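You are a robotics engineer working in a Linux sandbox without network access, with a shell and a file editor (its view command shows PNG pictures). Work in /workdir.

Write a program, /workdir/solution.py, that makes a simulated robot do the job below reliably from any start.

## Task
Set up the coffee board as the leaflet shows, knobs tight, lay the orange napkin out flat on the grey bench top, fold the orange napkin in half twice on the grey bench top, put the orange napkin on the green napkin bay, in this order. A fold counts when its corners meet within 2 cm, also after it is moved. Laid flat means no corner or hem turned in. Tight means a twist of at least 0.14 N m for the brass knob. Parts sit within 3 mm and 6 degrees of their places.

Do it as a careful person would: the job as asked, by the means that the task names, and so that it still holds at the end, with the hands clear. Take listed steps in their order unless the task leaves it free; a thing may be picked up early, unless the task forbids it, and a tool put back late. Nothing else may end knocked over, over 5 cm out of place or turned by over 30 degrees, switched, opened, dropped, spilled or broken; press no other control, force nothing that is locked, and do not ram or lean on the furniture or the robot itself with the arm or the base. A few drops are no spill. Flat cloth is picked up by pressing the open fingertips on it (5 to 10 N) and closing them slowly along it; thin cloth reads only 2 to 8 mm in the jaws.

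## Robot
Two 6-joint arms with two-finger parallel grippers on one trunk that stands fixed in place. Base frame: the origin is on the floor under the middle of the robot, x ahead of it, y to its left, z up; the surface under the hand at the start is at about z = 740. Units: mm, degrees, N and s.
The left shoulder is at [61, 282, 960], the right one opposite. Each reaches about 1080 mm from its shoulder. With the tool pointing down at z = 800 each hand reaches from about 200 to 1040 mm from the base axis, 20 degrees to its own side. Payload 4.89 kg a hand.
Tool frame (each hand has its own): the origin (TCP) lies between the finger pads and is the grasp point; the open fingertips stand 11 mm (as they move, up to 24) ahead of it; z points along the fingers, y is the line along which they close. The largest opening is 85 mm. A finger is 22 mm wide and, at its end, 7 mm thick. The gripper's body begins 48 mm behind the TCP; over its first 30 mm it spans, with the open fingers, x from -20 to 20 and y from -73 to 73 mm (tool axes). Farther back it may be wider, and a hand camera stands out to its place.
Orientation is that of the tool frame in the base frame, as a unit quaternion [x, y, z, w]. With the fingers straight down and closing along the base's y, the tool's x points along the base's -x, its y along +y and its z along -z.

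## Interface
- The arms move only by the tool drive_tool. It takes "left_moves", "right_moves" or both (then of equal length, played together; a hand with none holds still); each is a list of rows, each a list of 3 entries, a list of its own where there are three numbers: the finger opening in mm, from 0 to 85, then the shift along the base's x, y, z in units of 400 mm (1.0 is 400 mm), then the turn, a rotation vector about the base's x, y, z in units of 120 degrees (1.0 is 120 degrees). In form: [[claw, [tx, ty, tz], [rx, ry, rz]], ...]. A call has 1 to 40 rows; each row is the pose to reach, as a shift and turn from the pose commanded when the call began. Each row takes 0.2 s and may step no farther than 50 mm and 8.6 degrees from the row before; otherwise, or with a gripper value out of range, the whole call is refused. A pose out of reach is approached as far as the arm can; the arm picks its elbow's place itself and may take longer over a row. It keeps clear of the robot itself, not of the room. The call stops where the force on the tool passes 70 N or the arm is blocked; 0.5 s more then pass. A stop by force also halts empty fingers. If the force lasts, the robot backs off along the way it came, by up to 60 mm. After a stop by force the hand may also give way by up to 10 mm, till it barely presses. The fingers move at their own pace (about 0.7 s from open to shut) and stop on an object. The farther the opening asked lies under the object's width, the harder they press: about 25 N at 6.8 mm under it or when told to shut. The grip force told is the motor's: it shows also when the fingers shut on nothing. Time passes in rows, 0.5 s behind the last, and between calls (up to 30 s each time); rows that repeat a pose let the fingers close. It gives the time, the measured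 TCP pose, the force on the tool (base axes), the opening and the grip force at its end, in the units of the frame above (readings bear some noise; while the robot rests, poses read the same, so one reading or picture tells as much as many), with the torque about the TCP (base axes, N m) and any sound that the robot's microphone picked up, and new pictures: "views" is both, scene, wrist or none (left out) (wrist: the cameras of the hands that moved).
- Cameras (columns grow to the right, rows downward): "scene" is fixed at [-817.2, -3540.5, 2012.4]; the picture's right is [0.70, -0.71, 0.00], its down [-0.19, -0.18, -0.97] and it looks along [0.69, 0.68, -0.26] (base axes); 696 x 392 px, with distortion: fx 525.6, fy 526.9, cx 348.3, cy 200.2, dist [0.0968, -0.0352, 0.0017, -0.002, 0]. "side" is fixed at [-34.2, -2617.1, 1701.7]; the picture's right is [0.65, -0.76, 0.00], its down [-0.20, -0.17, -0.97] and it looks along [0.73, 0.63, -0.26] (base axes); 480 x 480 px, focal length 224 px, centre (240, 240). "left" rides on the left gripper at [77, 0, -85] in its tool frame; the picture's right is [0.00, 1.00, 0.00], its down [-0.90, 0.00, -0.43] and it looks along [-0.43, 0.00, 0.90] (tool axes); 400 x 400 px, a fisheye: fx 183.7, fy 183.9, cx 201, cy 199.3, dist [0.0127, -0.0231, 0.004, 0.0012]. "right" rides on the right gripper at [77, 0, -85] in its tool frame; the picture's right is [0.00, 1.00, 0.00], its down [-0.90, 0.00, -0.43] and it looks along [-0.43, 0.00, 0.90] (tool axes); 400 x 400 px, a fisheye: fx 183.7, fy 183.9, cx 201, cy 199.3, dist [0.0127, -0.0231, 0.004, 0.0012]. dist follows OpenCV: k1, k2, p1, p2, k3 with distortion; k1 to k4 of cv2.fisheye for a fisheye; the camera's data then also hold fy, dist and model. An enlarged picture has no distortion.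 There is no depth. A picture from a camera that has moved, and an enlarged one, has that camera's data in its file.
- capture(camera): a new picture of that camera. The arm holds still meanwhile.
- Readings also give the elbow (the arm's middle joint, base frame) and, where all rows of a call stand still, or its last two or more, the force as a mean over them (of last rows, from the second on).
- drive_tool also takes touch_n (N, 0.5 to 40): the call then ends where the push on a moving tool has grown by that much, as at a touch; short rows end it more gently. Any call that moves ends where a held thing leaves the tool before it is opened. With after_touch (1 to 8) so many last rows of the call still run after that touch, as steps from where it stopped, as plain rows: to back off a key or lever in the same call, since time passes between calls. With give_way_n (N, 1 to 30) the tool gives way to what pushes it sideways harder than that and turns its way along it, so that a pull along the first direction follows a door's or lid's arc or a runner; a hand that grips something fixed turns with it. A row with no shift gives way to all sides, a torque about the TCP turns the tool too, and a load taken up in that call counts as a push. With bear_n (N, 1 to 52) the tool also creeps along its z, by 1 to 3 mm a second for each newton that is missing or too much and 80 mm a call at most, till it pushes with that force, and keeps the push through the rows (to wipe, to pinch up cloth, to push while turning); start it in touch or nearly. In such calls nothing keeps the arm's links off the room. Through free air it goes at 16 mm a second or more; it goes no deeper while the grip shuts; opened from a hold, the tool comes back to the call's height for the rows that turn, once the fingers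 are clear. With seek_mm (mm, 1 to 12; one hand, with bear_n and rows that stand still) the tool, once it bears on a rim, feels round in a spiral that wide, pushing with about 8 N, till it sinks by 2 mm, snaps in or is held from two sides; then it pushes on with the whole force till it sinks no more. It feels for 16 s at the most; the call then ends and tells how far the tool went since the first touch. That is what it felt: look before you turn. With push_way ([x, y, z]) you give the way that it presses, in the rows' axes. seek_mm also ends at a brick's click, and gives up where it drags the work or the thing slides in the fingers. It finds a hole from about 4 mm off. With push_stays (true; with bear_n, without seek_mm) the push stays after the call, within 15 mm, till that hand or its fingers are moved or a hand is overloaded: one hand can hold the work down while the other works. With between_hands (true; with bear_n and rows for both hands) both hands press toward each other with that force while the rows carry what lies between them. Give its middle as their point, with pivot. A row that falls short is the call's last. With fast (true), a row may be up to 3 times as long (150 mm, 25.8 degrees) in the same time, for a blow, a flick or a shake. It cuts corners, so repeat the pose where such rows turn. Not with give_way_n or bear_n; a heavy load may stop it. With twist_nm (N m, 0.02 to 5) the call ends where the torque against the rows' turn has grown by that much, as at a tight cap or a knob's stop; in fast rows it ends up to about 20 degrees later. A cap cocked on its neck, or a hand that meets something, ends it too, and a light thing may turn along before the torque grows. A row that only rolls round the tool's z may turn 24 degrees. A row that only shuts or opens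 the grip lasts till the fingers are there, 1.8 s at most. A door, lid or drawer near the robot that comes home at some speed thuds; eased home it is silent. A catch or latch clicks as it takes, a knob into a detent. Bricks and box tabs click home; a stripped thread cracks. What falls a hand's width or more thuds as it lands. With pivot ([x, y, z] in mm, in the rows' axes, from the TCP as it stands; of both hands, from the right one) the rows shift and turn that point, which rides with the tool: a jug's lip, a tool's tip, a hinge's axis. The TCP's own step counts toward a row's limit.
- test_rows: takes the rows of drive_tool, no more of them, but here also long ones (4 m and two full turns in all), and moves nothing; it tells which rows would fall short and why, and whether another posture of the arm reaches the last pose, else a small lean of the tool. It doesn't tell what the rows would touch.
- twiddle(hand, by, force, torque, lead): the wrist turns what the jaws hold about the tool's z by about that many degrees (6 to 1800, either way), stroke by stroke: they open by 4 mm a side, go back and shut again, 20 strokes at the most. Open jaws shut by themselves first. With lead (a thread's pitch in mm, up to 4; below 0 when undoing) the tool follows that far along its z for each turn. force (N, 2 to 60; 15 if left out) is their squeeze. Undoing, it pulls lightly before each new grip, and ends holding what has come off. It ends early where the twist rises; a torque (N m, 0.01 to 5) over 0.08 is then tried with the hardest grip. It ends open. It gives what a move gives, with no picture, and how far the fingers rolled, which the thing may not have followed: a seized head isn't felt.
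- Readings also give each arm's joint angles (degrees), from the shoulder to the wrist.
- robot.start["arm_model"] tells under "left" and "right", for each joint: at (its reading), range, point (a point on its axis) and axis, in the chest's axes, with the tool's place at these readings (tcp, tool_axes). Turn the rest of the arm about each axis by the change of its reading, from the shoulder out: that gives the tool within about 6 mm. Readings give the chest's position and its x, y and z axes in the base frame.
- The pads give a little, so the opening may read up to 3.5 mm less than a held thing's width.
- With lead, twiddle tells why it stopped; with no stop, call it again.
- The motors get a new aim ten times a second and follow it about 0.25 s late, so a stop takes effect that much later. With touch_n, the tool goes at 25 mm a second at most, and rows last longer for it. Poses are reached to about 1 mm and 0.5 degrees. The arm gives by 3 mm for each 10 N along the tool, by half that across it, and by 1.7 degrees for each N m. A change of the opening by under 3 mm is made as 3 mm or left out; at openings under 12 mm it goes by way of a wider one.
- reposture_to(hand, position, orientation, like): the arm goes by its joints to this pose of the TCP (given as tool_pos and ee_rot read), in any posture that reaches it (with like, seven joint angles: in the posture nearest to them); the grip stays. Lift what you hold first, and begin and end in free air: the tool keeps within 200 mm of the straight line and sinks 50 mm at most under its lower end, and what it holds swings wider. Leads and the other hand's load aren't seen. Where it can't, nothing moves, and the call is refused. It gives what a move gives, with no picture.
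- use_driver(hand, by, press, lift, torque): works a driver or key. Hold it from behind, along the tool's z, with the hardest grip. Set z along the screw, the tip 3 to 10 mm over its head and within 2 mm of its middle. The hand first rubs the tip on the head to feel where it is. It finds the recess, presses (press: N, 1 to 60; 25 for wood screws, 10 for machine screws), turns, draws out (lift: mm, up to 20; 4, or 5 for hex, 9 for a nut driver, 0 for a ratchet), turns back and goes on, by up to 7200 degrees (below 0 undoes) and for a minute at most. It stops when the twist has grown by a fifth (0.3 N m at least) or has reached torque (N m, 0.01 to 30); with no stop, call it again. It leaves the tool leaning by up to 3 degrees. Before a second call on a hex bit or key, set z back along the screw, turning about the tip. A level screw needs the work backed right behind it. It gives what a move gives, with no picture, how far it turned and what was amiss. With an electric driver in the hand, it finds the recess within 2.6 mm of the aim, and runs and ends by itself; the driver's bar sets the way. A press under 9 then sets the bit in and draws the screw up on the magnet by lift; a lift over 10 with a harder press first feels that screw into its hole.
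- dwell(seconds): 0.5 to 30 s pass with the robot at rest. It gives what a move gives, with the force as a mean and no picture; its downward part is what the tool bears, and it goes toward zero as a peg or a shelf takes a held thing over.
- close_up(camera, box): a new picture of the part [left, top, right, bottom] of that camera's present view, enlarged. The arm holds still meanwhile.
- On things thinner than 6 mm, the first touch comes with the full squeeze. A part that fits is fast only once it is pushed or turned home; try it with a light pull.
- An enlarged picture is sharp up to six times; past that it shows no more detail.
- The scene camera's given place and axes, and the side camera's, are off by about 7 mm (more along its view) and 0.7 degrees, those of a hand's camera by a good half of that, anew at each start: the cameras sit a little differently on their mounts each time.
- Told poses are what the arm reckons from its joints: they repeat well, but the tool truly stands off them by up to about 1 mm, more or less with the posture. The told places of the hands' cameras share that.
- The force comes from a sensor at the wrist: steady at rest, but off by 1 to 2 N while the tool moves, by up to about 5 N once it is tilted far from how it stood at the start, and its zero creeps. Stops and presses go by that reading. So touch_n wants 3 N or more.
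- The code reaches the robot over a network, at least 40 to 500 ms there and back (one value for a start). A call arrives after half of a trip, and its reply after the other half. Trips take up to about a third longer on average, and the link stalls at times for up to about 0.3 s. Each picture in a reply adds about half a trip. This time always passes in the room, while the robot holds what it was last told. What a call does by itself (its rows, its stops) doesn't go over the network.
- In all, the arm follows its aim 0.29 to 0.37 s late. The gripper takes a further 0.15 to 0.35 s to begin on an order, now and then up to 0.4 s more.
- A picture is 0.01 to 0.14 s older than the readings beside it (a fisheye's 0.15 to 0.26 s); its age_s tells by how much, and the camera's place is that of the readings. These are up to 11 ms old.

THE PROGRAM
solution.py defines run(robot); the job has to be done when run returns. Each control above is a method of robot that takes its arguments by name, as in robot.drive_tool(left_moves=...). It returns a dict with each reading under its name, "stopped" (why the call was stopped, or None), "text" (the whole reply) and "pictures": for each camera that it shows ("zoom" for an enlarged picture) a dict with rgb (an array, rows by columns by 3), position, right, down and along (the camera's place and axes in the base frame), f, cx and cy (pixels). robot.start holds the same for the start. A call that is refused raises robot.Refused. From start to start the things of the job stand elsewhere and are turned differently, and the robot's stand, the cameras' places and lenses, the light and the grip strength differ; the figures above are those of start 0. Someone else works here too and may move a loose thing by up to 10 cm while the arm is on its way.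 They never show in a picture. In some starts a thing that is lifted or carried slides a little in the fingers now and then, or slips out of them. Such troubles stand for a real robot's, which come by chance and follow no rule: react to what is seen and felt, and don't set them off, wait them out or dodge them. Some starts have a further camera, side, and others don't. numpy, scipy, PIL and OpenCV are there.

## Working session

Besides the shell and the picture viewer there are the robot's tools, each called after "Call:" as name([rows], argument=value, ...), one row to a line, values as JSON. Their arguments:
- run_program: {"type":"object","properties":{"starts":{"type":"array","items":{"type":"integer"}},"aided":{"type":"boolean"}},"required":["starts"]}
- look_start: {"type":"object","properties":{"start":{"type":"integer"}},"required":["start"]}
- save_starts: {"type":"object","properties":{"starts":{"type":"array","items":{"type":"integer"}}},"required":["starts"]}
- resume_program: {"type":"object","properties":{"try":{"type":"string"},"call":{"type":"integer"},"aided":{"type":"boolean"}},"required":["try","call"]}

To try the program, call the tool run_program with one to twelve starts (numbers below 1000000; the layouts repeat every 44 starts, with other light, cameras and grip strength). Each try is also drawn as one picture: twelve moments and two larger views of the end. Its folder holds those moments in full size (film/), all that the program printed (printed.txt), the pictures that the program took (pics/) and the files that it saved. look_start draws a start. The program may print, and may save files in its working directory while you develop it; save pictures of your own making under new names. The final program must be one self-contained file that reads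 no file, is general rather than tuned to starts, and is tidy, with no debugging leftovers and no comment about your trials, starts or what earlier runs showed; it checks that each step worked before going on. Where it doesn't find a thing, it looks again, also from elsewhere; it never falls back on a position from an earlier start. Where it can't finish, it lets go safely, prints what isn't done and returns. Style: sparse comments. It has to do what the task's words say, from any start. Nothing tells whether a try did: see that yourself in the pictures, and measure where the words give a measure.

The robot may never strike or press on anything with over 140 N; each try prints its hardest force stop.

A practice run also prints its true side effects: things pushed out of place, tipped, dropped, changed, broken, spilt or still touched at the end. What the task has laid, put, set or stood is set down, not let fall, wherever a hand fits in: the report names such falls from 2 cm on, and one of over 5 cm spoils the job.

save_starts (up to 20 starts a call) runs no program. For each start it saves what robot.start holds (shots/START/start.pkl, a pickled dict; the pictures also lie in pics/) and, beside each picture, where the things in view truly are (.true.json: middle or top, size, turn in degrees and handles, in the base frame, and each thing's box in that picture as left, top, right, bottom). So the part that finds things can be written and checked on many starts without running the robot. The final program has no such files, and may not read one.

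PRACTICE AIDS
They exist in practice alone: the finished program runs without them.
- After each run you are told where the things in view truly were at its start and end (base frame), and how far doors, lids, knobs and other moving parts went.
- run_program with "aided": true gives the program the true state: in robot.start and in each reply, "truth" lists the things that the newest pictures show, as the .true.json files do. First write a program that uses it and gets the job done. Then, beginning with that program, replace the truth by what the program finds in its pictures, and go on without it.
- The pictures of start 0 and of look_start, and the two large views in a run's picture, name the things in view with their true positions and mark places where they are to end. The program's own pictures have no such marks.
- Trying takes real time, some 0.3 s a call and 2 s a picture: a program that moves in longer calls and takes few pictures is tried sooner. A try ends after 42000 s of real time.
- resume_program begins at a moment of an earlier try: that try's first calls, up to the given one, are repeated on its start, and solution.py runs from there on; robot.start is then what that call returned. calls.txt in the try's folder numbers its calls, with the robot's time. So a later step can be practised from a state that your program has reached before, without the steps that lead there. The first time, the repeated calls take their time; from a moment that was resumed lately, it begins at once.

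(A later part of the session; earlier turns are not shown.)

```bash
cd /workdir && cat src/a_core.py src/b_view.py
```

```text
"""Sets up the coffee board, then flattens, folds and stows the napkin, by wrist cameras and touch."""
import itertools
import re

import cv2
import numpy as np
from scipy import ndimage
from scipy.spatial.transform import Rotation as Rot

UP = np.array([0.0, 0.0, 1.0])
DOWN = Rot.from_quat([0, 1, 0, 0])
BENCH = 740.0


class Trouble(Exception):
    """A step did not work, but may if it is tried again."""


class Lost(Exception):
    """The job cannot be finished."""


# ---------------------------------------------------------------- geometry

def norm(v):
    return np.linalg.norm(v, axis=-1)


def unit(v):
    v = np.asarray(v, float)
    return v / (norm(v)[..., None] + 1e-12)


def wrap(angle, period=360.0):
    return (angle + period / 2) % period - period / 2


def heading(v):
    return np.degrees(np.arctan2(v[1], v[0]))


def way(angle):
    a = np.radians(angle)
    return np.stack([np.cos(a), np.sin(a), np.zeros_like(a)], -1)


def at(p, z):
    return np.array([p[0], p[1], z], float)


def spin(angle):
    return Rot.from_euler("z", angle, degrees=True)


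def frame(yaw, tilt=0.0, roll=0.0):
    """Tool orientation: the camera faces yaw, and the fingers lean that way by tilt."""
    return spin(yaw) * Rot.from_euler("y", -tilt, degrees=True) * DOWN * spin(roll)


def turn_of(rot):
    """The yaw, tilt and roll of a leaning tool."""
    fingers = rot.apply(UP)
    turn = (heading(fingers), np.degrees(np.arccos(-fingers[2])))
    return *turn, heading((frame(*turn).inv() * rot).apply([1, 0, 0]))


# ---------------------------------------------------------------- arms

def tip(opening):
    """How far the fingertips stand ahead of the TCP."""
    return np.sqrt(57.15 ** 2 - (opening / 2 - 5) ** 2) - 32.2


class Hand:
    def __init__(self, bot, name):
        self.bot, self.name = bot, name
        self.side = 1 if name == "left" else -1
        model = bot.now["arm_model"][name]
        point, axis = np.array(model["point"]), np.array(model["axis"])
        self.base = point[0] + np.array(bot.now["chest position"])
        flat = point - np.outer(point @ axis[1], axis[1])
        self.span = norm(flat[3] - flat[1]) + norm(flat[4] - flat[3])
        self.offset = abs((point[6] - point[0]) @ axis[1])
        self.link = abs((point[6] - point[5]) @ axis[5])
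        self.length = abs((np.array(model["tcp"]) - point[5]) @ axis[6])
        self.turn = np.array([heading(self.rot.apply([-1, 0, 0])), 0.0, 0.0])
        self.claw = 85.0
        self.mount, self.white = np.zeros(6), None

    @property
    def pos(self):
        return np.array(self.bot.now[self.name + "_tool_pos"], float)

    @property
    def rot(self):
        return Rot.from_quat(self.bot.now[self.name + "_ee_rot"])

    @property
    def width(self):
        return self.bot.now[self.name + "_gripper_width"]

    @property
    def force(self):
        return np.array(self.bot.now[self.name + "_contact_force"], float)

    @property
    def other(self):
        return self.bot.right if self.side > 0 else self.bot.left

    def posture(self, pos, rot):
        """Reach to spare (mm), last joint's angle, wrist's side bend and the first wrist joint's place."""
        x, _, z = rot.as_matrix().T
        wrist = pos - self.length * z - self.base
        swing = heading(wrist) + self.side * np.degrees(np.arcsin(min(1.0, self.offset / norm(wrist[:2]))))
        ahead, across = way(swing), way(swing + 90)
        link = unit(np.cross(z, across))
        joint = wrist - self.link * link
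        stretch = np.hypot(joint @ ahead, joint[2])
        roll = np.degrees(np.arctan2(np.cross(-link, x) @ z, -link @ x))
        bend = np.degrees(np.arcsin(z @ across))
        return min(self.span - stretch, stretch - 230), roll, bend, self.base + joint - (joint @ across) * across

    def reaches(self, pos, turn, spare=6.0):
        slack, roll, bend, _ = self.posture(np.asarray(pos, float), frame(*turn))
        return slack > spare and abs(roll) < 170 and abs(bend) < 62

    def unwound(self, start, turn0, pos, turn):
        """The yaw to turn to, counted the way round that the last joint allows."""
        best = None
        for extra in (0, 360, -360):
            goal = np.array([turn0[0] + wrap(turn[0] - turn0[0]) + extra, turn[1], turn[2]])
            rolls = [self.posture(start + (pos - start) * s, frame(*(turn0 + (goal - turn0) * s)))[1]
                     for s in np.linspace(0, 1, 9)]
            worst = np.abs(np.degrees(np.unwrap(np.radians(rolls)))).max()
            if best is None or worst < best[0] - 1:
                best = (worst, goal)
        return best[1]

    def plan(self, stops, step=48.0, rows=None):
        """Rows through the stops; a stop is (position, turn or None, opening or None)."""
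        pos, turn, out = self.pos, self.turn.copy(), []
        lag = (self.rot * frame(*turn).inv()).as_rotvec()
        for k, stop in enumerate(stops):
            goal, aim, claw = (list(stop) + [None, None])[:3]
            goal = pos if goal is None else np.asarray(goal, float)
            aim = turn if aim is None else self.unwound(pos, turn, goal, (list(aim) + [0.0, 0.0])[:3])
            self.claw = self.claw if claw is None else float(np.clip(claw, 0, 85))
            change = np.abs(aim - turn)
            upright = max(abs(aim[1]), abs(turn[1])) < 1e-6 and norm(goal - pos) < 1e-6 and not lag.any()
            angle = np.hypot(change[0] + change[2], change[1]) + np.degrees(norm(lag))
            n = int(max(1, np.ceil(norm(goal - pos) / step), np.ceil(angle / (22 if upright else 8.3))))
            n = rows[k] if rows else n
            for s in np.arange(1, n + 1) / n:
                out.append((self.claw, pos + (goal - pos) * s,
                            Rot.from_rotvec(lag * (1 - s)) * frame(*(turn + (aim - turn) * s))))
            pos, turn, lag = goal, aim, np.zeros(3)
        self.turn = turn
        return out

    def go(self, *stops, step=48.0, **options):
        return self.bot.drive({self: self.plan(stops, step)}, **options)

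    def shift(self, by, rows=1, claw=None, **options):
        """A straight move counted from the commanded pose, for use in contact."""
        self.claw = self.claw if claw is None else float(np.clip(claw, 0, 85))
        moves = [[self.claw, list(np.asarray(by, float) * k / rows / 400), [0, 0, 0]] for k in range(1, rows + 1)]
        return self.bot.call("drive_tool", **{self.name + "_moves": moves}, **options)

    def grip(self, claw):
        self.shift([0, 0, 0], 2, claw)
        return self.width


class Bot:
    def __init__(self, robot):
        self.robot, self.now = robot, dict(robot.start)
        self.left, self.right = Hand(self, "left"), Hand(self, "right")
        self.hands, self.deadline = (self.left, self.right), 9000.0

    def call(self, name, **arguments):
        if self.now["time"] > self.deadline:
            self.deadline = np.inf
            raise Lost("it takes too long")
        try:
            reply = getattr(self.robot, name)(**arguments)
        except self.robot.Refused as refusal:
            raise Trouble(f"the robot refused {name}: {refusal}") from refusal
        self.now.update(reply)
        trace(self, name, arguments, reply)  #dev
        return reply

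    def drive(self, plans, on_cloth=False, **options):
        """Plays planned rows of one or both hands; cloth that brushes off a finger does not end the move."""
        base = {hand: (hand.pos, hand.rot) for hand in plans}
        total, first = max(len(rows) for rows in plans.values()), 0
        while True:
            moves, last = {hand: [] for hand in plans}, first
            while last < total and last - first < 40:
                rows = {hand: rows[min(last, len(rows) - 1)] for hand, rows in plans.items()}
                turns = {hand: (row[2] * base[hand][1].inv()).as_rotvec(degrees=True) for hand, row in rows.items()}
                if max(norm(t) for t in turns.values()) > 168:
                    break
                for hand, row in rows.items():
                    moves[hand].append([row[0], list((row[1] - base[hand][0]) / 400), list(turns[hand] / 120)])
                last += 1
            reply = self.call("drive_tool", **{hand.name + "_moves": rows for hand, rows in moves.items()}, **options)
            brushed = re.search(r"row (\d+).*left the tool", reply["stopped"] or "")
            if on_cloth and brushed:
                first, base = min(first + int(brushed[1]), last) - 1, {hand: (hand.pos, hand.rot) for hand in plans}
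            elif last >= total or reply["stopped"]:
                return reply
            else:
                first, base = last, {hand: rows[min(last, len(rows)) - 1][1:] for hand, rows in plans.items()}

    def together(self, left, right, step=48.0, **options):
        """Both hands pass their stops at the same moments."""
        counts = []
        for k in range(1, len(left) + 1):
            lengths = []
            for hand, stops in zip(self.hands, (left, right)):
                kept = hand.turn, hand.claw
                before = len(hand.plan(stops[:k - 1], step))
                hand.turn, hand.claw = kept
                lengths.append(len(hand.plan(stops[:k], step)) - before)
                hand.turn, hand.claw = kept
            counts.append(max(lengths))
        return self.drive({self.left: self.left.plan(left, rows=counts),
                           self.right: self.right.plan(right, rows=counts)}, **options)


# ---------------------------------------------------------------- pictures

class View:
    """A hand camera's picture, with the camera's place corrected by the measured mount error."""

    def __init__(self, picture, hand):
        self.data, self.hand = picture, hand
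        self.rgb = np.asarray(picture["rgb"], np.float32)
        self.told = np.column_stack([picture[k] for k in ("right", "down", "along")])
        self.focal = np.array([picture["f"], picture.get("fy", picture["f"])])
        self.middle = np.array([picture["cx"], picture["cy"]]) - 0.5
        self.lens = picture["dist"] if picture.get("model") == "fisheye" else None
        self.tool = (hand.pos, hand.rot, hand.width)
        self.mounted(hand.mount)

    def mounted(self, mount):
        self.eye = np.asarray(self.data["position"], float) + self.told @ mount[:3]
        self.axes = self.told @ Rot.from_rotvec(mount[3:], degrees=True).as_matrix()

    def bulge(self, angle):
        return 1 + sum(k * angle ** (2 * i + 2) for i, k in enumerate(self.lens))

    def project(self, points):
        local = (np.asarray(points, float) - self.eye) @ self.axes
        if self.lens is None:
            flat = local[..., :2] / np.maximum(local[..., 2:], 1e-3)
        else:
            radius = norm(local[..., :2]) + 1e-9
            angle = np.minimum(np.arctan2(radius, local[..., 2]), 1.5)
            flat = local[..., :2] * (angle * self.bulge(angle) / radius)[..., None]
        return flat * self.focal + self.middle

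    def rays(self, pixels):
        flat = (np.asarray(pixels, float) - self.middle) / self.focal
        depth = np.ones(flat.shape[:-1])
        if self.lens is not None:
            radius = angle = norm(flat) + 1e-9
            for _ in range(6):
                angle = radius / self.bulge(angle)
            flat, depth = flat * (np.sin(angle) / radius)[..., None], np.cos(angle)
        return unit(np.concatenate([flat, depth[..., None]], -1) @ self.axes.T)

    def lift(self, pixels, z):
        rays = self.rays(pixels)
        return self.eye + rays * ((z - self.eye[2]) / np.minimum(rays[..., 2], -1e-3))[..., None]

    def sample(self, pixels, image=None):
        grid = np.asarray(pixels, np.float32)
        flat = grid.reshape(grid.shape[0], -1, 2)
        image = self.rgb if image is None else image
        out = cv2.remap(image, flat[..., 0], flat[..., 1], cv2.INTER_LINEAR, borderMode=cv2.BORDER_REPLICATE)
        return out.reshape(grid.shape[:-1] + image.shape[2:])

    def inside(self, pixels, margin=2):
        size = np.array(self.rgb.shape[1::-1])
        ok = ((pixels >= margin) & (pixels <= size - 1 - margin)).all(-1)
        return ok if self.lens is None else ok & (norm(pixels - self.middle) < 0.48 * size[0])

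    def shows(self, points):
        """Whether points are in the picture and not behind the hand's own fingers."""
        pos, rot, opening = self.tool
        eye, local = (self.eye - pos) @ rot.as_matrix(), (points - pos) @ rot.as_matrix()
        seen = self.inside(self.project(points), 4)
        between = (np.abs(local) < (25, min(opening / 2 + 1, 9), 45)).all(-1)
        for x in (12, 0, -12):
            cut = eye + (local - eye) * ((eye[0] - x) / np.maximum(eye[0] - local[..., 0], 1e-3))[..., None]
            out, back = np.abs(cut[..., 1]) - opening / 2, tip(opening) - cut[..., 2]
            finger = (back > -2) & (out > -1.5 - np.maximum(back - 38, 0)) & (out < np.clip(back, 15, 36))
            seen &= between | (local[..., 0] > x) | ~(finger | (cut[..., 2] < -40))
        return seen

    def tones(self, points):
        """Lightness, redness and blueness as logarithms, against the bench's own colour."""
        colour = np.log((self.sample(self.project(points)) / self.hand.white + 0.04) / 1.04)
        return np.stack([colour.mean(-1), colour[..., 0] - colour[..., 1], colour[..., 2] - colour[..., 1]], -1)


class Grid:
    """A level raster over the bench: rows run along x, columns along y."""

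    def __init__(self, low, high, pitch):
        self.low, self.pitch = np.array(low[:2], float), pitch
        self.shape = tuple(np.ceil((np.array(high[:2]) - self.low) / pitch).astype(int) + 1)

    @classmethod
    def around(cls, centre, reach, pitch):
        return cls(np.array(centre[:2]) - reach, np.array(centre[:2]) + reach, pitch)

    def points(self, z):
        cells = np.stack(np.meshgrid(*map(np.arange, self.shape), indexing="ij"), -1)
        return self.place(cells, z)

    def place(self, cells, z):
        xy = self.low + np.asarray(cells, float) * self.pitch
        return np.concatenate([xy, np.full(xy.shape[:-1] + (1,), z)], -1)

    def cells(self, points):
        return (np.asarray(points, float)[..., :2] - self.low) / self.pitch

    def read(self, image, points, order=1):
        return ndimage.map_coordinates(image, np.moveaxis(self.cells(points), -1, 0), order=order, mode="nearest")


TONES = {
    "wood": ((-1.3, 0.2), (0.05, 0.42), (-0.95, -0.28)),
    "green": ((-3.0, -0.7), (-0.9, -0.18), (-0.5, 0.0)),
    "brown": ((-3.0, -0.8), (0.28, 0.7), (-0.62, -0.15)),
    "brass": ((-2.6, 0.2), (0.0, 0.85), (-2.2, -0.66)),
    "gleam": ((-3.0, 0.4), (-0.02, 0.6), (-2.2, -0.35)),
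    "red": ((-2.2, -0.2), (0.55, 1.8), (-0.42, 0.15)),
    "orange": ((-2.4, 0.3), (0.27, 1.3), (-1.1, -0.2)),
    "blue": ((-1.3, 0.0), (-0.7, -0.13), (0.04, 0.4)),
    "black": ((-3.3, -0.8), (-0.1, 0.22), (-0.2, 0.12)),
    "dark": ((-3.0, -0.45), (0.03, 0.7), (-0.62, 0.0)),
    "dim": ((-1.4, -0.35), (-0.1, 0.15), (-0.17, 0.08)),
    "pale": ((-0.5, 0.4), (-0.08, 0.1), (-0.1, 0.12)),
    "grey": ((-3.0, 0.6), (-0.12, 0.13), (-0.2, 0.15)),
    "plain": ((-1.3, 0.4), (-0.1, 0.13), (-0.2, 0.12)),
    "light": ((-0.9, 0.4), (-0.1, 0.4), (-0.95, 0.12)),
}


def likeness(tones, name):
    low, high = np.array(TONES[name]).T
    beyond = (np.maximum(low - tones, tones - high) / [0.3, 0.07, 0.07]).max(-1)
    if name == "gleam":  # yellower than the napkin
        beyond = np.maximum(beyond, (tones[..., 1] + tones[..., 2] + 0.15) / 0.07)
    return np.clip(1 - beyond, 0, 1)


def balance(view):
    """Takes the bench's colour from a wide picture."""
    points = Grid((520, -300), (950, 700), 6).points(BENCH)
    colours = view.sample(view.project(points))[view.shows(points)]
    view.hand.white = np.median(colours[colours.min(1) >= np.percentile(colours.min(1), 45)], 0)


def picture(hand):
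    return View(hand.bot.call("capture", camera=hand.name)["pictures"][hand.name], hand)


def close_up(hand, points):
    """An enlarged picture that takes in the given points."""
    start = hand.bot.robot.start
    first = start["pictures"][hand.name]
    carry = hand.rot * Rot.from_quat(start[hand.name + "_ee_rot"]).inv()
    data = dict(first, position=hand.pos + carry.apply(first["position"] - np.array(start[hand.name + "_tool_pos"])),
                **{k: carry.apply(first[k]) for k in ("right", "down", "along")})
    wide = View(data, hand)
    pixels = wide.project(np.reshape(points, (-1, 3)))
    centre, half = (pixels.min(0) + pixels.max(0)) / 2, max(np.ptp(pixels, axis=0).max() / 2 + 2, 16)
    box = np.clip(np.r_[centre - half, centre + half], 0, wide.rgb.shape[0]).round().astype(int)
    if min(box[2:] - box[:2]) < 12:
        raise Trouble("the place to look at is out of the camera's view")
    return View(hand.bot.call("close_up", camera=hand.name, box=box.tolist())["pictures"]["zoom"], hand)


def dots(xs, ys, z):
    return [(x, y, z) for x in xs for y in ys]


def ring(centre, radius, count=12):
    return np.asarray(centre, float) + radius * way(np.arange(count) * 360.0 / count)
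```

```bash
cd /workdir && cat src/c_fit.py src/d_things.py
```

```text
# ---------------------------------------------------------------- edge models

class Place:
    """Where a thing stands: the middle of its underside, and its orientation."""

    def __init__(self, pos, rot=0.0):
        self.pos, self.rot = np.array(pos, float), rot if isinstance(rot, Rot) else spin(rot)

    @property
    def yaw(self):
        return wrap(heading(self.rot.apply([0, 1, 0])) - 90)

    @property
    def axis(self):
        return self.rot.apply(UP)

    @property
    def lean(self):
        return np.degrees(np.arccos(np.clip(self.axis[2], -1, 1)))

    def tilt(self, yaw):
        """The tilt at which a hand with this yaw points from the thing's top to its foot."""
        return np.degrees(np.arctan2(-self.axis @ way(yaw), self.axis[2]))

    def world(self, points):
        return np.asarray(points, float) @ self.rot.as_matrix().T + self.pos

    def local(self, points):
        return (np.asarray(points, float) - self.pos) @ self.rot.as_matrix()

    def __mul__(self, inner):
        return Place(self.world(inner.pos), self.rot * inner.rot)

    def inverse(self):
        return Place(self.local(np.zeros(3)), self.rot.inv())


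def faced(points, along, *faces):
    """Edge points with their direction, seen wherever one of the adjoining faces is."""
    pairs = np.stack([points, points + 0.5 * unit(along)], 1)
    return lambda eye: pairs[np.any([(unit(eye - points) * face).sum(-1) > 0.08 for face in faces], 0)]


def rim(radius, z, centre=(0, 0), wall=0):
    """A level circle; with wall, only where the outer (1) or inner (-1) wall above it shows."""
    angles = np.linspace(0, 360, int(np.clip(2.2 * radius, 12, 48)), endpoint=False)
    return faced(at(centre, z) + radius * way(angles), way(angles + 90), wall * way(angles) if wall else UP)


def bar(a, b, *faces):
    a, b = np.array(a, float), np.array(b, float)
    count = int(np.clip(norm(b - a) / 3, 5, 24))
    return faced(a + np.outer((np.arange(count) + 0.7) / (count + 0.4), b - a), b - a, *(faces or [UP]))


def oblong(half, z, centre=(0, 0), foot=None):
    """A level rectangle; with foot, also the block's edges down to that height."""
    corners = [at(np.multiply(half, signs) + centre, z) for signs in ((1, -1), (1, 1), (-1, 1), (-1, -1))]
    edges = []
    for k, corner in enumerate(corners):
        after = corners[(k + 1) % 4]
        edges.append(bar(corner, after))
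        if foot is not None:
            edges.append(bar(corner, at(corner, foot), way(90 * k), way(90 * k - 90)))
        if foot == 0:
            edges.append(bar(at(corner, 0), at(after, 0), way(90 * k)))
    return edges


def flank(r0, z0, r1, z1):
    """The two outlines of a cone or cylinder."""
    def seen(eye):
        cosine = (r0 + (r1 - r0) / (z1 - z0) * (eye[2] - z0)) / norm(eye[:2])
        if abs(cosine) > 0.9:
            return np.zeros((0, 2, 3))
        sides = [way(heading(eye) + sign * np.degrees(np.arccos(cosine))) for sign in (1, -1)]
        return np.concatenate([bar(r0 * s + z0 * UP, r1 * s + z1 * UP, unit(eye))(eye) for s in sides])
    return seen


def tube(a, b, radius):
    def seen(eye):
        side = radius * unit(np.cross(np.subtract(b, a), eye - a))
        return np.concatenate([bar(a + s, b + s, unit(eye - a))(eye) for s in (side, -side)])
    return seen


def lathe(profile, mark):
    """The edges of a turned thing from any side; the profile runs from the foot up, and mark is a further circle."""
    radii, heights = np.array(profile, float).T
    circles = [rim(*circle)(1e4 * UP) for circle in (*profile, mark)]
    walls = [flank(*low, *high) for low, high in zip(profile, profile[1:]) if high[1] - low[1] > 8]

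    def seen(eye):
        pairs = np.concatenate(circles + [wall(eye) for wall in walls])
        sight = pairs[:, :1] + unit(eye - pairs[:, :1]) * np.arange(1.5, 80, 1.5)[:, None]
        return pairs[(norm(sight[..., :2]) > np.interp(sight[..., 2], heights, radii, 0, 0) - 0.2).all(1)]
    return seen


def outline(model, place, view):
    eye = place.local(view.eye)
    pairs = np.concatenate([edge(eye) for edge in model])
    return pairs if len(pairs) else np.array([[eye, eye + UP]]) * 2


def edge_profiles(view, pairs, reach):
    """Edge strength across each projected model edge, from reach (mm) before it to reach after it."""
    pixels = view.project(pairs)
    along = unit(pixels[:, 1] - pixels[:, 0])
    across, pixels = along[:, ::-1] * [1, -1], pixels[:, 0]
    scale = view.focal[0] / np.median(norm(pairs[:, 0] - view.eye))
    half = int(np.ceil(max(reach * scale, 1.5))) + 4
    steps = np.arange(-half, half + 1.0)
    line = pixels[:, None] + steps[:, None] * across[:, None]
    colours = np.mean([view.sample(line + k * along[:, None]) for k in (-2, -1, 0, 1, 2)], 0)
    slope = norm(ndimage.gaussian_filter1d(colours, 1.0, axis=1, order=1))
    strength = slope / (norm(colours).mean(1, keepdims=True) + 60)
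    return pixels, across, steps[3:-3], strength[:, 3:-3], scale


def match(view, pairs, reach):
    """For each model edge point the picture's nearest strong edge, and a weight."""
    pixels, across, steps, strength, scale = edge_profiles(view, pairs, reach)
    before, here, after = strength[:, :-2], strength[:, 1:-1], strength[:, 2:]
    merit = np.sqrt(here) * (here >= before) * (here > after) * np.exp(-0.8 * (steps[1:-1] / steps[-1]) ** 2)
    pick = np.arange(len(pairs)), merit.argmax(1)
    offset = steps[1:-1][pick[1]] + ((after - before) / np.maximum(2 * (2 * here - before - after), 1e-9))[pick]
    weight = np.clip(here[pick] / 0.02 - 0.3, 0, 1) * (merit[pick] > 0) * view.shows(pairs[:, 0])
    offset = np.where(weight > 0, offset, 0)
    return pixels + offset[:, None] * across, across, weight, np.abs(offset) < max(1.0, 0.4 * scale)


def support(model, place, view):
    """The share of the model's edges that the picture bears out."""
    pairs = place.world(outline(model, place, view))
    _, _, weight, near = match(view, pairs, 0.6)
    seen = view.shows(pairs[:, 0])
    return float((weight * near).sum() / max(seen.sum(), 0.5 * len(seen)))


def fit(model, place, views, slack, reaches=(3, 1.5, 0.8, 0.5), axes=None, mount=False):
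    """Pulls the model onto the edges in the views; slack is the doubt in x, y, z and the turns about them."""
    axes = axes or Place(place.pos)
    hand = views[0].hand
    slack = np.r_[slack, [3, 3, 3, 0.5, 0.5, 0.5] if mount else np.zeros(6)]
    free, change = np.flatnonzero(slack), np.zeros(12)

    def moved(change):
        for view in views if mount else ():
            view.mounted(change[6:])
        return axes * Place(change[:3], Rot.from_rotvec(change[3:6], degrees=True)) * axes.inverse() * place

    def misses(change):
        trial = moved(change)
        return np.concatenate([((view.project(trial.world(pairs[:, 0])) - found[0]) * found[1]).sum(1)
                               for view, pairs, found in zip(views, edges, matches)])

    change[6:] = hand.mount
    for reach in reaches:
        trial = moved(change)
        edges = [outline(model, trial, view) for view in views]
        matches = [match(view, trial.world(pairs), reach) for view, pairs in zip(views, edges)]
        sure = np.concatenate([found[2] for found in matches])
        width = np.concatenate([np.full(len(pairs), max(0.5, 0.3 * reach * view.focal[0] / norm(trial.pos - view.eye)))
                                for view, pairs in zip(views, edges)])
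        start = misses(change)
        slopes = np.column_stack([(misses(change + 0.01 * np.eye(12)[k]) - start) / 0.01 for k in free])
        step = np.zeros(len(free))
        for _ in range(6):
            weight = sure / (1 + ((start + slopes @ step) / width) ** 2) / (4 * width ** 2)
            step = -np.linalg.solve(slopes.T @ (slopes * weight[:, None]) + np.diag(slack[free] ** -2.0),
                                    slopes.T @ (weight * start) + change[free] / slack[free] ** 2)
        change[free] += step
    if mount:
        hand.mount = change[6:]
    return moved(change)


# ---------------------------------------------------------------- the things

class Kind:
    """A kind of thing: its edges, coloured spots, solids (x, y, half x, half y, rounding, top) and grip."""

    def __init__(self, name, edges, spots, solids, period=0, grip=None):
        self.name, self.edges, self.period = name, edges, period
        self.upright, self.fallen, self.leans, self.mark = self, self, (0,), None
        self.spots = {tone: np.array(points, float) for tone, points in spots.items()}
        self.solids = np.array(solids, float)
        self.width, self.depth, self.sides = grip or (None, None, None)
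        self.height = self.solids[:, 5].max()
        self.radius = (norm(np.abs(self.solids[:, :2]) + self.solids[:, 2:4]) + self.solids[:, 4]).max()
        self.points = np.concatenate([edge(400 * (way(a) + UP))[::3, 0] for edge in edges for a in (40, 160, 280)])
        half = self.solids[0, 2:4]
        self.discs = (dots(np.linspace(-1, 1, 3) * (half[0] - half[1]), (0,), 0), half[1] * 2 ** 0.5) if half.any() \
            else ([(0, 0, 0)], self.radius)
        corners = way(np.arange(22.5, 360, 45))[:, :2]
        self.shell = np.array([at(solid[:2] + np.sign(c) * solid[2:4] + 1.08 * solid[4] * c, z)
                               for solid in self.solids for c in corners for z in (0, solid[5])])

    def middle(self, place):
        return place.world(self.height / 2 * UP)

    def hull(self, place, margin=0.0):
        """The modelled edges in the world, spread sideways by a margin."""
        return (place.world(self.points)[:, None] + ring(np.zeros(3), margin, 4 if margin else 1)).reshape(-1, 3)


def pot(name, outer, height, foot, spots, depth):
    edges = [rim(outer, height), rim(outer - 3, height), flank(foot, 2, outer, height - 2), rim(foot, 0, wall=1)]
    return Kind(name, edges, spots, [(0, 0, 0, 0, outer, height)], grip=(2 * outer, depth, None))


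def page(s, t):
    """A point of the leaning leaflet, from its lower right corner."""
    return np.array([s, t * np.sin(np.radians(30)), 0.8 + t * np.cos(np.radians(30))])


SOCKETS = [(35, 48), (150, 48)]
WELLS = {"mug": (92.5, 48, 30), "sugar pot": (32, -58, 24), "milk pot": (96, -58, 22), "glass": (158, -58, 19)}
BAY = np.array([-98.0, 0.0, 8.0])

BOARD = Kind("board",
             [*oblong((195, 100), 16), bar((-9, -88, 16), (-9, 88, 16)),
              *[rim(r, 16, (x, y)) for x, y, r in WELLS.values()],
              *[edge for socket in SOCKETS for edge in oblong((10.4, 10.4), 27, socket)]],
             {"green": dots((-165, -98, -30), (-65, 65), 8), "wood": dots((5, 65, 125, 185), (-90, -10, 90), 16)},
             [(93, 0, 102, 100, 0, 16), (-191, 0, 4, 100, 0, 16), (-98, 95, 90, 5, 0, 16), (-98, -95, 90, 5, 0, 16),
              (-98, 0, 90, 90, 0, 8), *[(x, y, 10.4, 10.4, 0, 27) for x, y in SOCKETS]], 360)
LEAFLET = Kind("leaflet",
               [*[bar(page(-151.7, t), page(-17.2, t)) for t in (0, 10.7, 80)],
                *[bar(page(s, 12), page(s, 78)) for s in (0, -17.2, -88.4, -151.7)]],
               {"green": [page(s, t) for s in (-140, -100) for t in (23, 68)] + [page(-268, 54)],
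                "pale": [page(s, t) for s in (-7, -162, -310) for t in (25, 75)]},
               [(-210, 110 + t / 2, 210, 110 - t / 2, 0, (t + 18) * 1.74) for t in range(0, 150, 15)], 360)
HOLDER = Kind("post holder", oblong((50, 25), 24, foot=0),
              {"wood": dots((-43, 0, 43), (-18, 18), 24), "plain": dots((-66, 66), (0,), 24) + [(0, 38, 24), (0, -38, 0)]},
              [(0, 0, 50, 25, 0, 24)], 180, (50, 6, (0,)))
STUD = [flank(2.9, 121, 2.9, 128), rim(2, 130)]
POST = Kind("post", [*oblong((7, 7), 110, foot=0), flank(2.9, 113, 2.9, 127), rim(2, 130)],
            {"dark": [(0, 0, z) for z in (30, 45, 60, 75, 90, 105)], "brass": [(0, 0, z) for z in (114, 120, 126)]},
            [(0, 0, 7, 7, 0, 110), (0, 0, 0, 0, 3, 130)], 90, (14, 78, (0, 90)))
BRIDGE = Kind("bridge", [*oblong((70, 34), 10), rim(23.2, 10), rim(3.8, 10, (57.5, 0)), rim(3.8, 10, (-57.5, 0))],
              {"brown": dots((-62, -35, 35, 62), (-24, 24), 10), "plain": dots((-8, 8), (0,), 5)},
              [(0, 0, 70, 34, 0, 10)], 180, (68, 1.5, (0,)))
KNOB = Kind("knob", [rim(10.6, 15.5), rim(10.8, 0, wall=1), flank(10.8, 1, 10.8, 13)],
            {"brass": ring(12 * UP, 5, 6), "plain": ring(8 * UP, 20, 6)}, [(0, 0, 0, 0, 11, 17)], 0, (21.5, 3, None))
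HANDLE = [np.array(p, float) for p in ((0, -31, 51), (0, -42, 50), (0, -45.7, 44), (0, -45.7, 23))]
MUG = Kind("mug", [rim(29, 60), rim(26, 60), flank(29, 2, 29, 58), rim(29, 0, wall=1),
                   tube(*HANDLE[:2], 2.8), tube(*HANDLE[2:], 2.8)],
           {"red": np.r_[ring(60 * UP, 27.5, 8), dots((0,), (-34, -37, -40, -43, -45), 50)], "plain": ring(60 * UP, 12, 4)},
           [(0, 0, 0, 0, 29, 60), (0, -38, 0, 9, 3, 52)], 360, (58, 38, (35, 45, 60, 90, 120, 135, 145)))
DRIPPER = Kind("dripper", [rim(37, 62), rim(34, 62), flank(24.5, 34, 35.4, 60), rim(29, 11.5, wall=1)],
               {"pale": np.r_[ring(62 * UP, 35.5, 8), ring(62 * UP, 20, 4)]}, [(0, 0, 0, 0, 37, 62)], 0, (73.5, 48, None))
FILTER = Kind("filter", [rim(38, 44.8), rim(27.4, 44.8), rim(38, 42, wall=1)],
              {"black": ring(45 * UP, 33, 8), "brass": ring(45 * UP, 17, 6)}, [(0, 0, 0, 0, 38, 45)], 0, (76, 36, None))
LID = Kind("lid", [rim(23.9, 10.2), rim(23.9, 6.6, wall=1), flank(7, 12, 7, 22)],
           {"brown": np.r_[ring(10 * UP, 17, 8), [(0, 0, 15)]], "plain": ring(8 * UP, 34, 6)},
           [(0, 0, 0, 0, 24, 11), (0, 0, 0, 0, 7, 24)], 0, (14, 13, None))
SUGAR = pot("sugar pot", 23, 40, 23, {"dim": ring(40 * UP, 12, 6), "plain": ring(40 * UP, 21.5, 8)}, 14)
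MILK = pot("milk pot", 21, 55, 21, {"black": ring(55 * UP, 14, 8), "plain": ring(55 * UP, 19.5, 8)}, 28)
GLASS = pot("glass", 21, 62, 18, {"blue": np.r_[ring(62 * UP, 19.5, 8), ring(45 * UP, 9, 4)]}, 36)
COUNTS = {BOARD: 1, LEAFLET: 1, HOLDER: 1, BRIDGE: 1, FILTER: 1, MUG: 1, GLASS: 1, DRIPPER: 1, LID: 1, MILK: 1, SUGAR: 1,
          KNOB: 2, POST: 2}


def falls(kind, leans, tone, profile, mark):
    """Gives the kind its leans at rest and its look from any side; mark is the circle that tells its ends apart."""
    radii, heights = np.array(profile, float).T
    spots = [ring(z * UP, 0.8 * np.interp(z, heights, radii), 6) for z in kind.height * np.array([0.1, 0.45, 0.8])]
    kind.fallen = Kind(kind.name, [lathe(profile, mark)], {tone: np.concatenate(spots)},
                       [(0, 0, 0, 0, kind.radius, kind.height)], grip=(kind.width, kind.depth + 3, None))
    kind.fallen.upright, kind.leans, kind.mark = kind, leans, mark


falls(KNOB, (0, 86, 180), "gleam", [(10.8, 0.1), (10.8, 15.9)], (3.3, 0))
falls(MUG, (0, 90), "red", [(28.8, 0.2), (28.8, 59.9)], (26.3, 60))
falls(SUGAR, (0, 90), "grey", [(23, 0.5), (23, 39.9)], (19.8, 40))
falls(MILK, (0, 90), "grey", [(21, 0.7), (21, 54.8)], (17.8, 55))
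falls(GLASS, (0, 87), "blue", [(17.8, 0.5), (21, 61.8)], (18, 62))
falls(FILTER, (0, 56, 38), "brass", [(10, 0), (28.5, 42), (38, 42), (38, 44.8)], (27.4, 44.8))
falls(DRIPPER, (0, 81, 60), "grey", [(22, 0), (22, 11.5), (29, 11.5), (29, 16), (19, 16), (37, 62)], (34, 62))
POST.fallen = Kind("post", POST.edges, {"dark": [(0, y, z) for y in (-3, 3) for z in range(10, 110, 18)],
                                        "light": [(0, y, z) for y in (-14, 14) for z in (15, 55, 95)]}, POST.solids, 90)
POST.fallen.upright, POST.leans = POST, (0, 90, 78)
BRIDGE.fallen = Kind("bridge", BRIDGE.edges, {"dark": BRIDGE.spots["brown"]}, BRIDGE.solids, 180, (68, 1.5, (0,)))
BRIDGE.fallen.upright, BRIDGE.leans = BRIDGE, (0, 20, 40)


def resting(kind, lean):
    """The leaning thing's place with its middle over the origin."""
    tipped = Place(np.zeros(3), Rot.from_euler("x" if kind.upright is BRIDGE else "y", lean, degrees=True))
    return Place(-at(kind.middle(tipped), tipped.world(kind.points)[:, 2].min() * (lean > 0)), tipped.rot)


class Chart:
    """One picture laid out on the bench's level, for sweeping a model over it."""

    def __init__(self, view, grid, seen=None):
        self.view, self.grid = view, grid
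        points = grid.points(BENCH)
        self.seen = (view.shows(points) if seen is None else seen).astype(np.float32)
        self.tones = view.tones(points)
        slopes = [ndimage.gaussian_filter(self.tones * [1, 0.8, 0.8], (0.8, 0.8, 0), order=order)
                  for order in ((1, 0, 0), (0, 1, 0))]
        across = [np.minimum(norm(slopes[0] * c + slopes[1] * s) / 0.1, 1.5) for c, s, _ in way(np.arange(4) * 45.0)]
        self.layers = {k: cv2.dilate(np.clip(across[k] - across[k - 2], 0, 1).astype(np.float32), np.ones((3, 3)))
                       * self.seen for k in range(4)}

    def layer(self, key):
        if key not in self.layers:
            self.layers[key] = likeness(self.tones, key).astype(np.float32) * self.seen
        return self.layers[key]

    def sweep(self, keys, offsets, region):
        """The mean of the layers at the offsets, for a thing standing at each cell of the region."""
        eye, total, count = self.view.eye, 0, 0
        for key, offset in zip(keys, offsets):
            scale = (eye[2] - BENCH) / (eye[2] - offset[2])
            row, column = self.grid.cells(eye[:2] + (region.low + offset[:2] - eye[:2]) * scale)
            step = scale * region.pitch / self.grid.pitch
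            matrix = np.array([[step, 0, column], [0, step, row]])
            value, seen = [cv2.warpAffine(image, matrix, region.shape[::-1], flags=cv2.WARP_INVERSE_MAP)
                           for image in (self.layer(key), self.seen)]
            total, count = total + value, count + seen
        return total / np.maximum(count, 0.7 * len(offsets))

    def search(self, kind, region, z=BENCH, yaws=None, most=4, lean=0):
        """The likeliest places of a thing of this kind, best first."""
        if yaws is None:
            yaws = np.arange(0, 360, min(15.0, 800 / kind.height)) if lean % 180 else np.arange(0, kind.period or 1, 15.0)
        rest = resting(kind, lean)
        narrow = max(region.shape) * region.pitch < 100
        eye = self.view.eye - region.place(np.array(region.shape) / 2, 0) if narrow else np.array([0, 0.01, 1e4])
        scores = []
        for yaw in yaws:
            place = Place(z * UP, yaw) * rest
            pairs = place.world(np.concatenate([edge(place.local(eye)) for edge in kind.edges]))
            pairs = pairs[::len(pairs) // 50 + 1]
            flat = (pairs - eye) / (eye[2] - pairs[..., 2:])
            turns = np.round(heading((flat[:, 1] - flat[:, 0]).T) / 45 + 2).astype(int) % 4
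            score = 0.1 + self.sweep(turns, pairs[:, 0], region)
            for tone, points in kind.spots.items():
                score = score * (0.1 + 0.9 * self.sweep([tone] * len(points), place.world(points), region))
            scores.append(cv2.GaussianBlur(score, (3, 3), 0))
        best = np.max(scores, 0)
        peaks = np.argwhere(best >= ndimage.maximum_filter(best, int(24 / region.pitch) | 1))
        peaks = sorted(map(tuple, peaks), key=lambda cell: -best[cell])[:most]
        return [(best[cell], Place(region.place(cell, z), yaws[np.argmax([s[cell] for s in scores])]) * rest) for cell in peaks]


def colouring(kind, place, view):
    """How well the worst of the thing's colours shows."""
    shares = []
    for tone, points in kind.spots.items():
        points = place.world(points)
        seen = view.shows(points)
        shares.append((likeness(view.tones(points), tone) * seen).sum() / max(seen.sum(), 0.5 * len(seen)))
    return min(shares)
```

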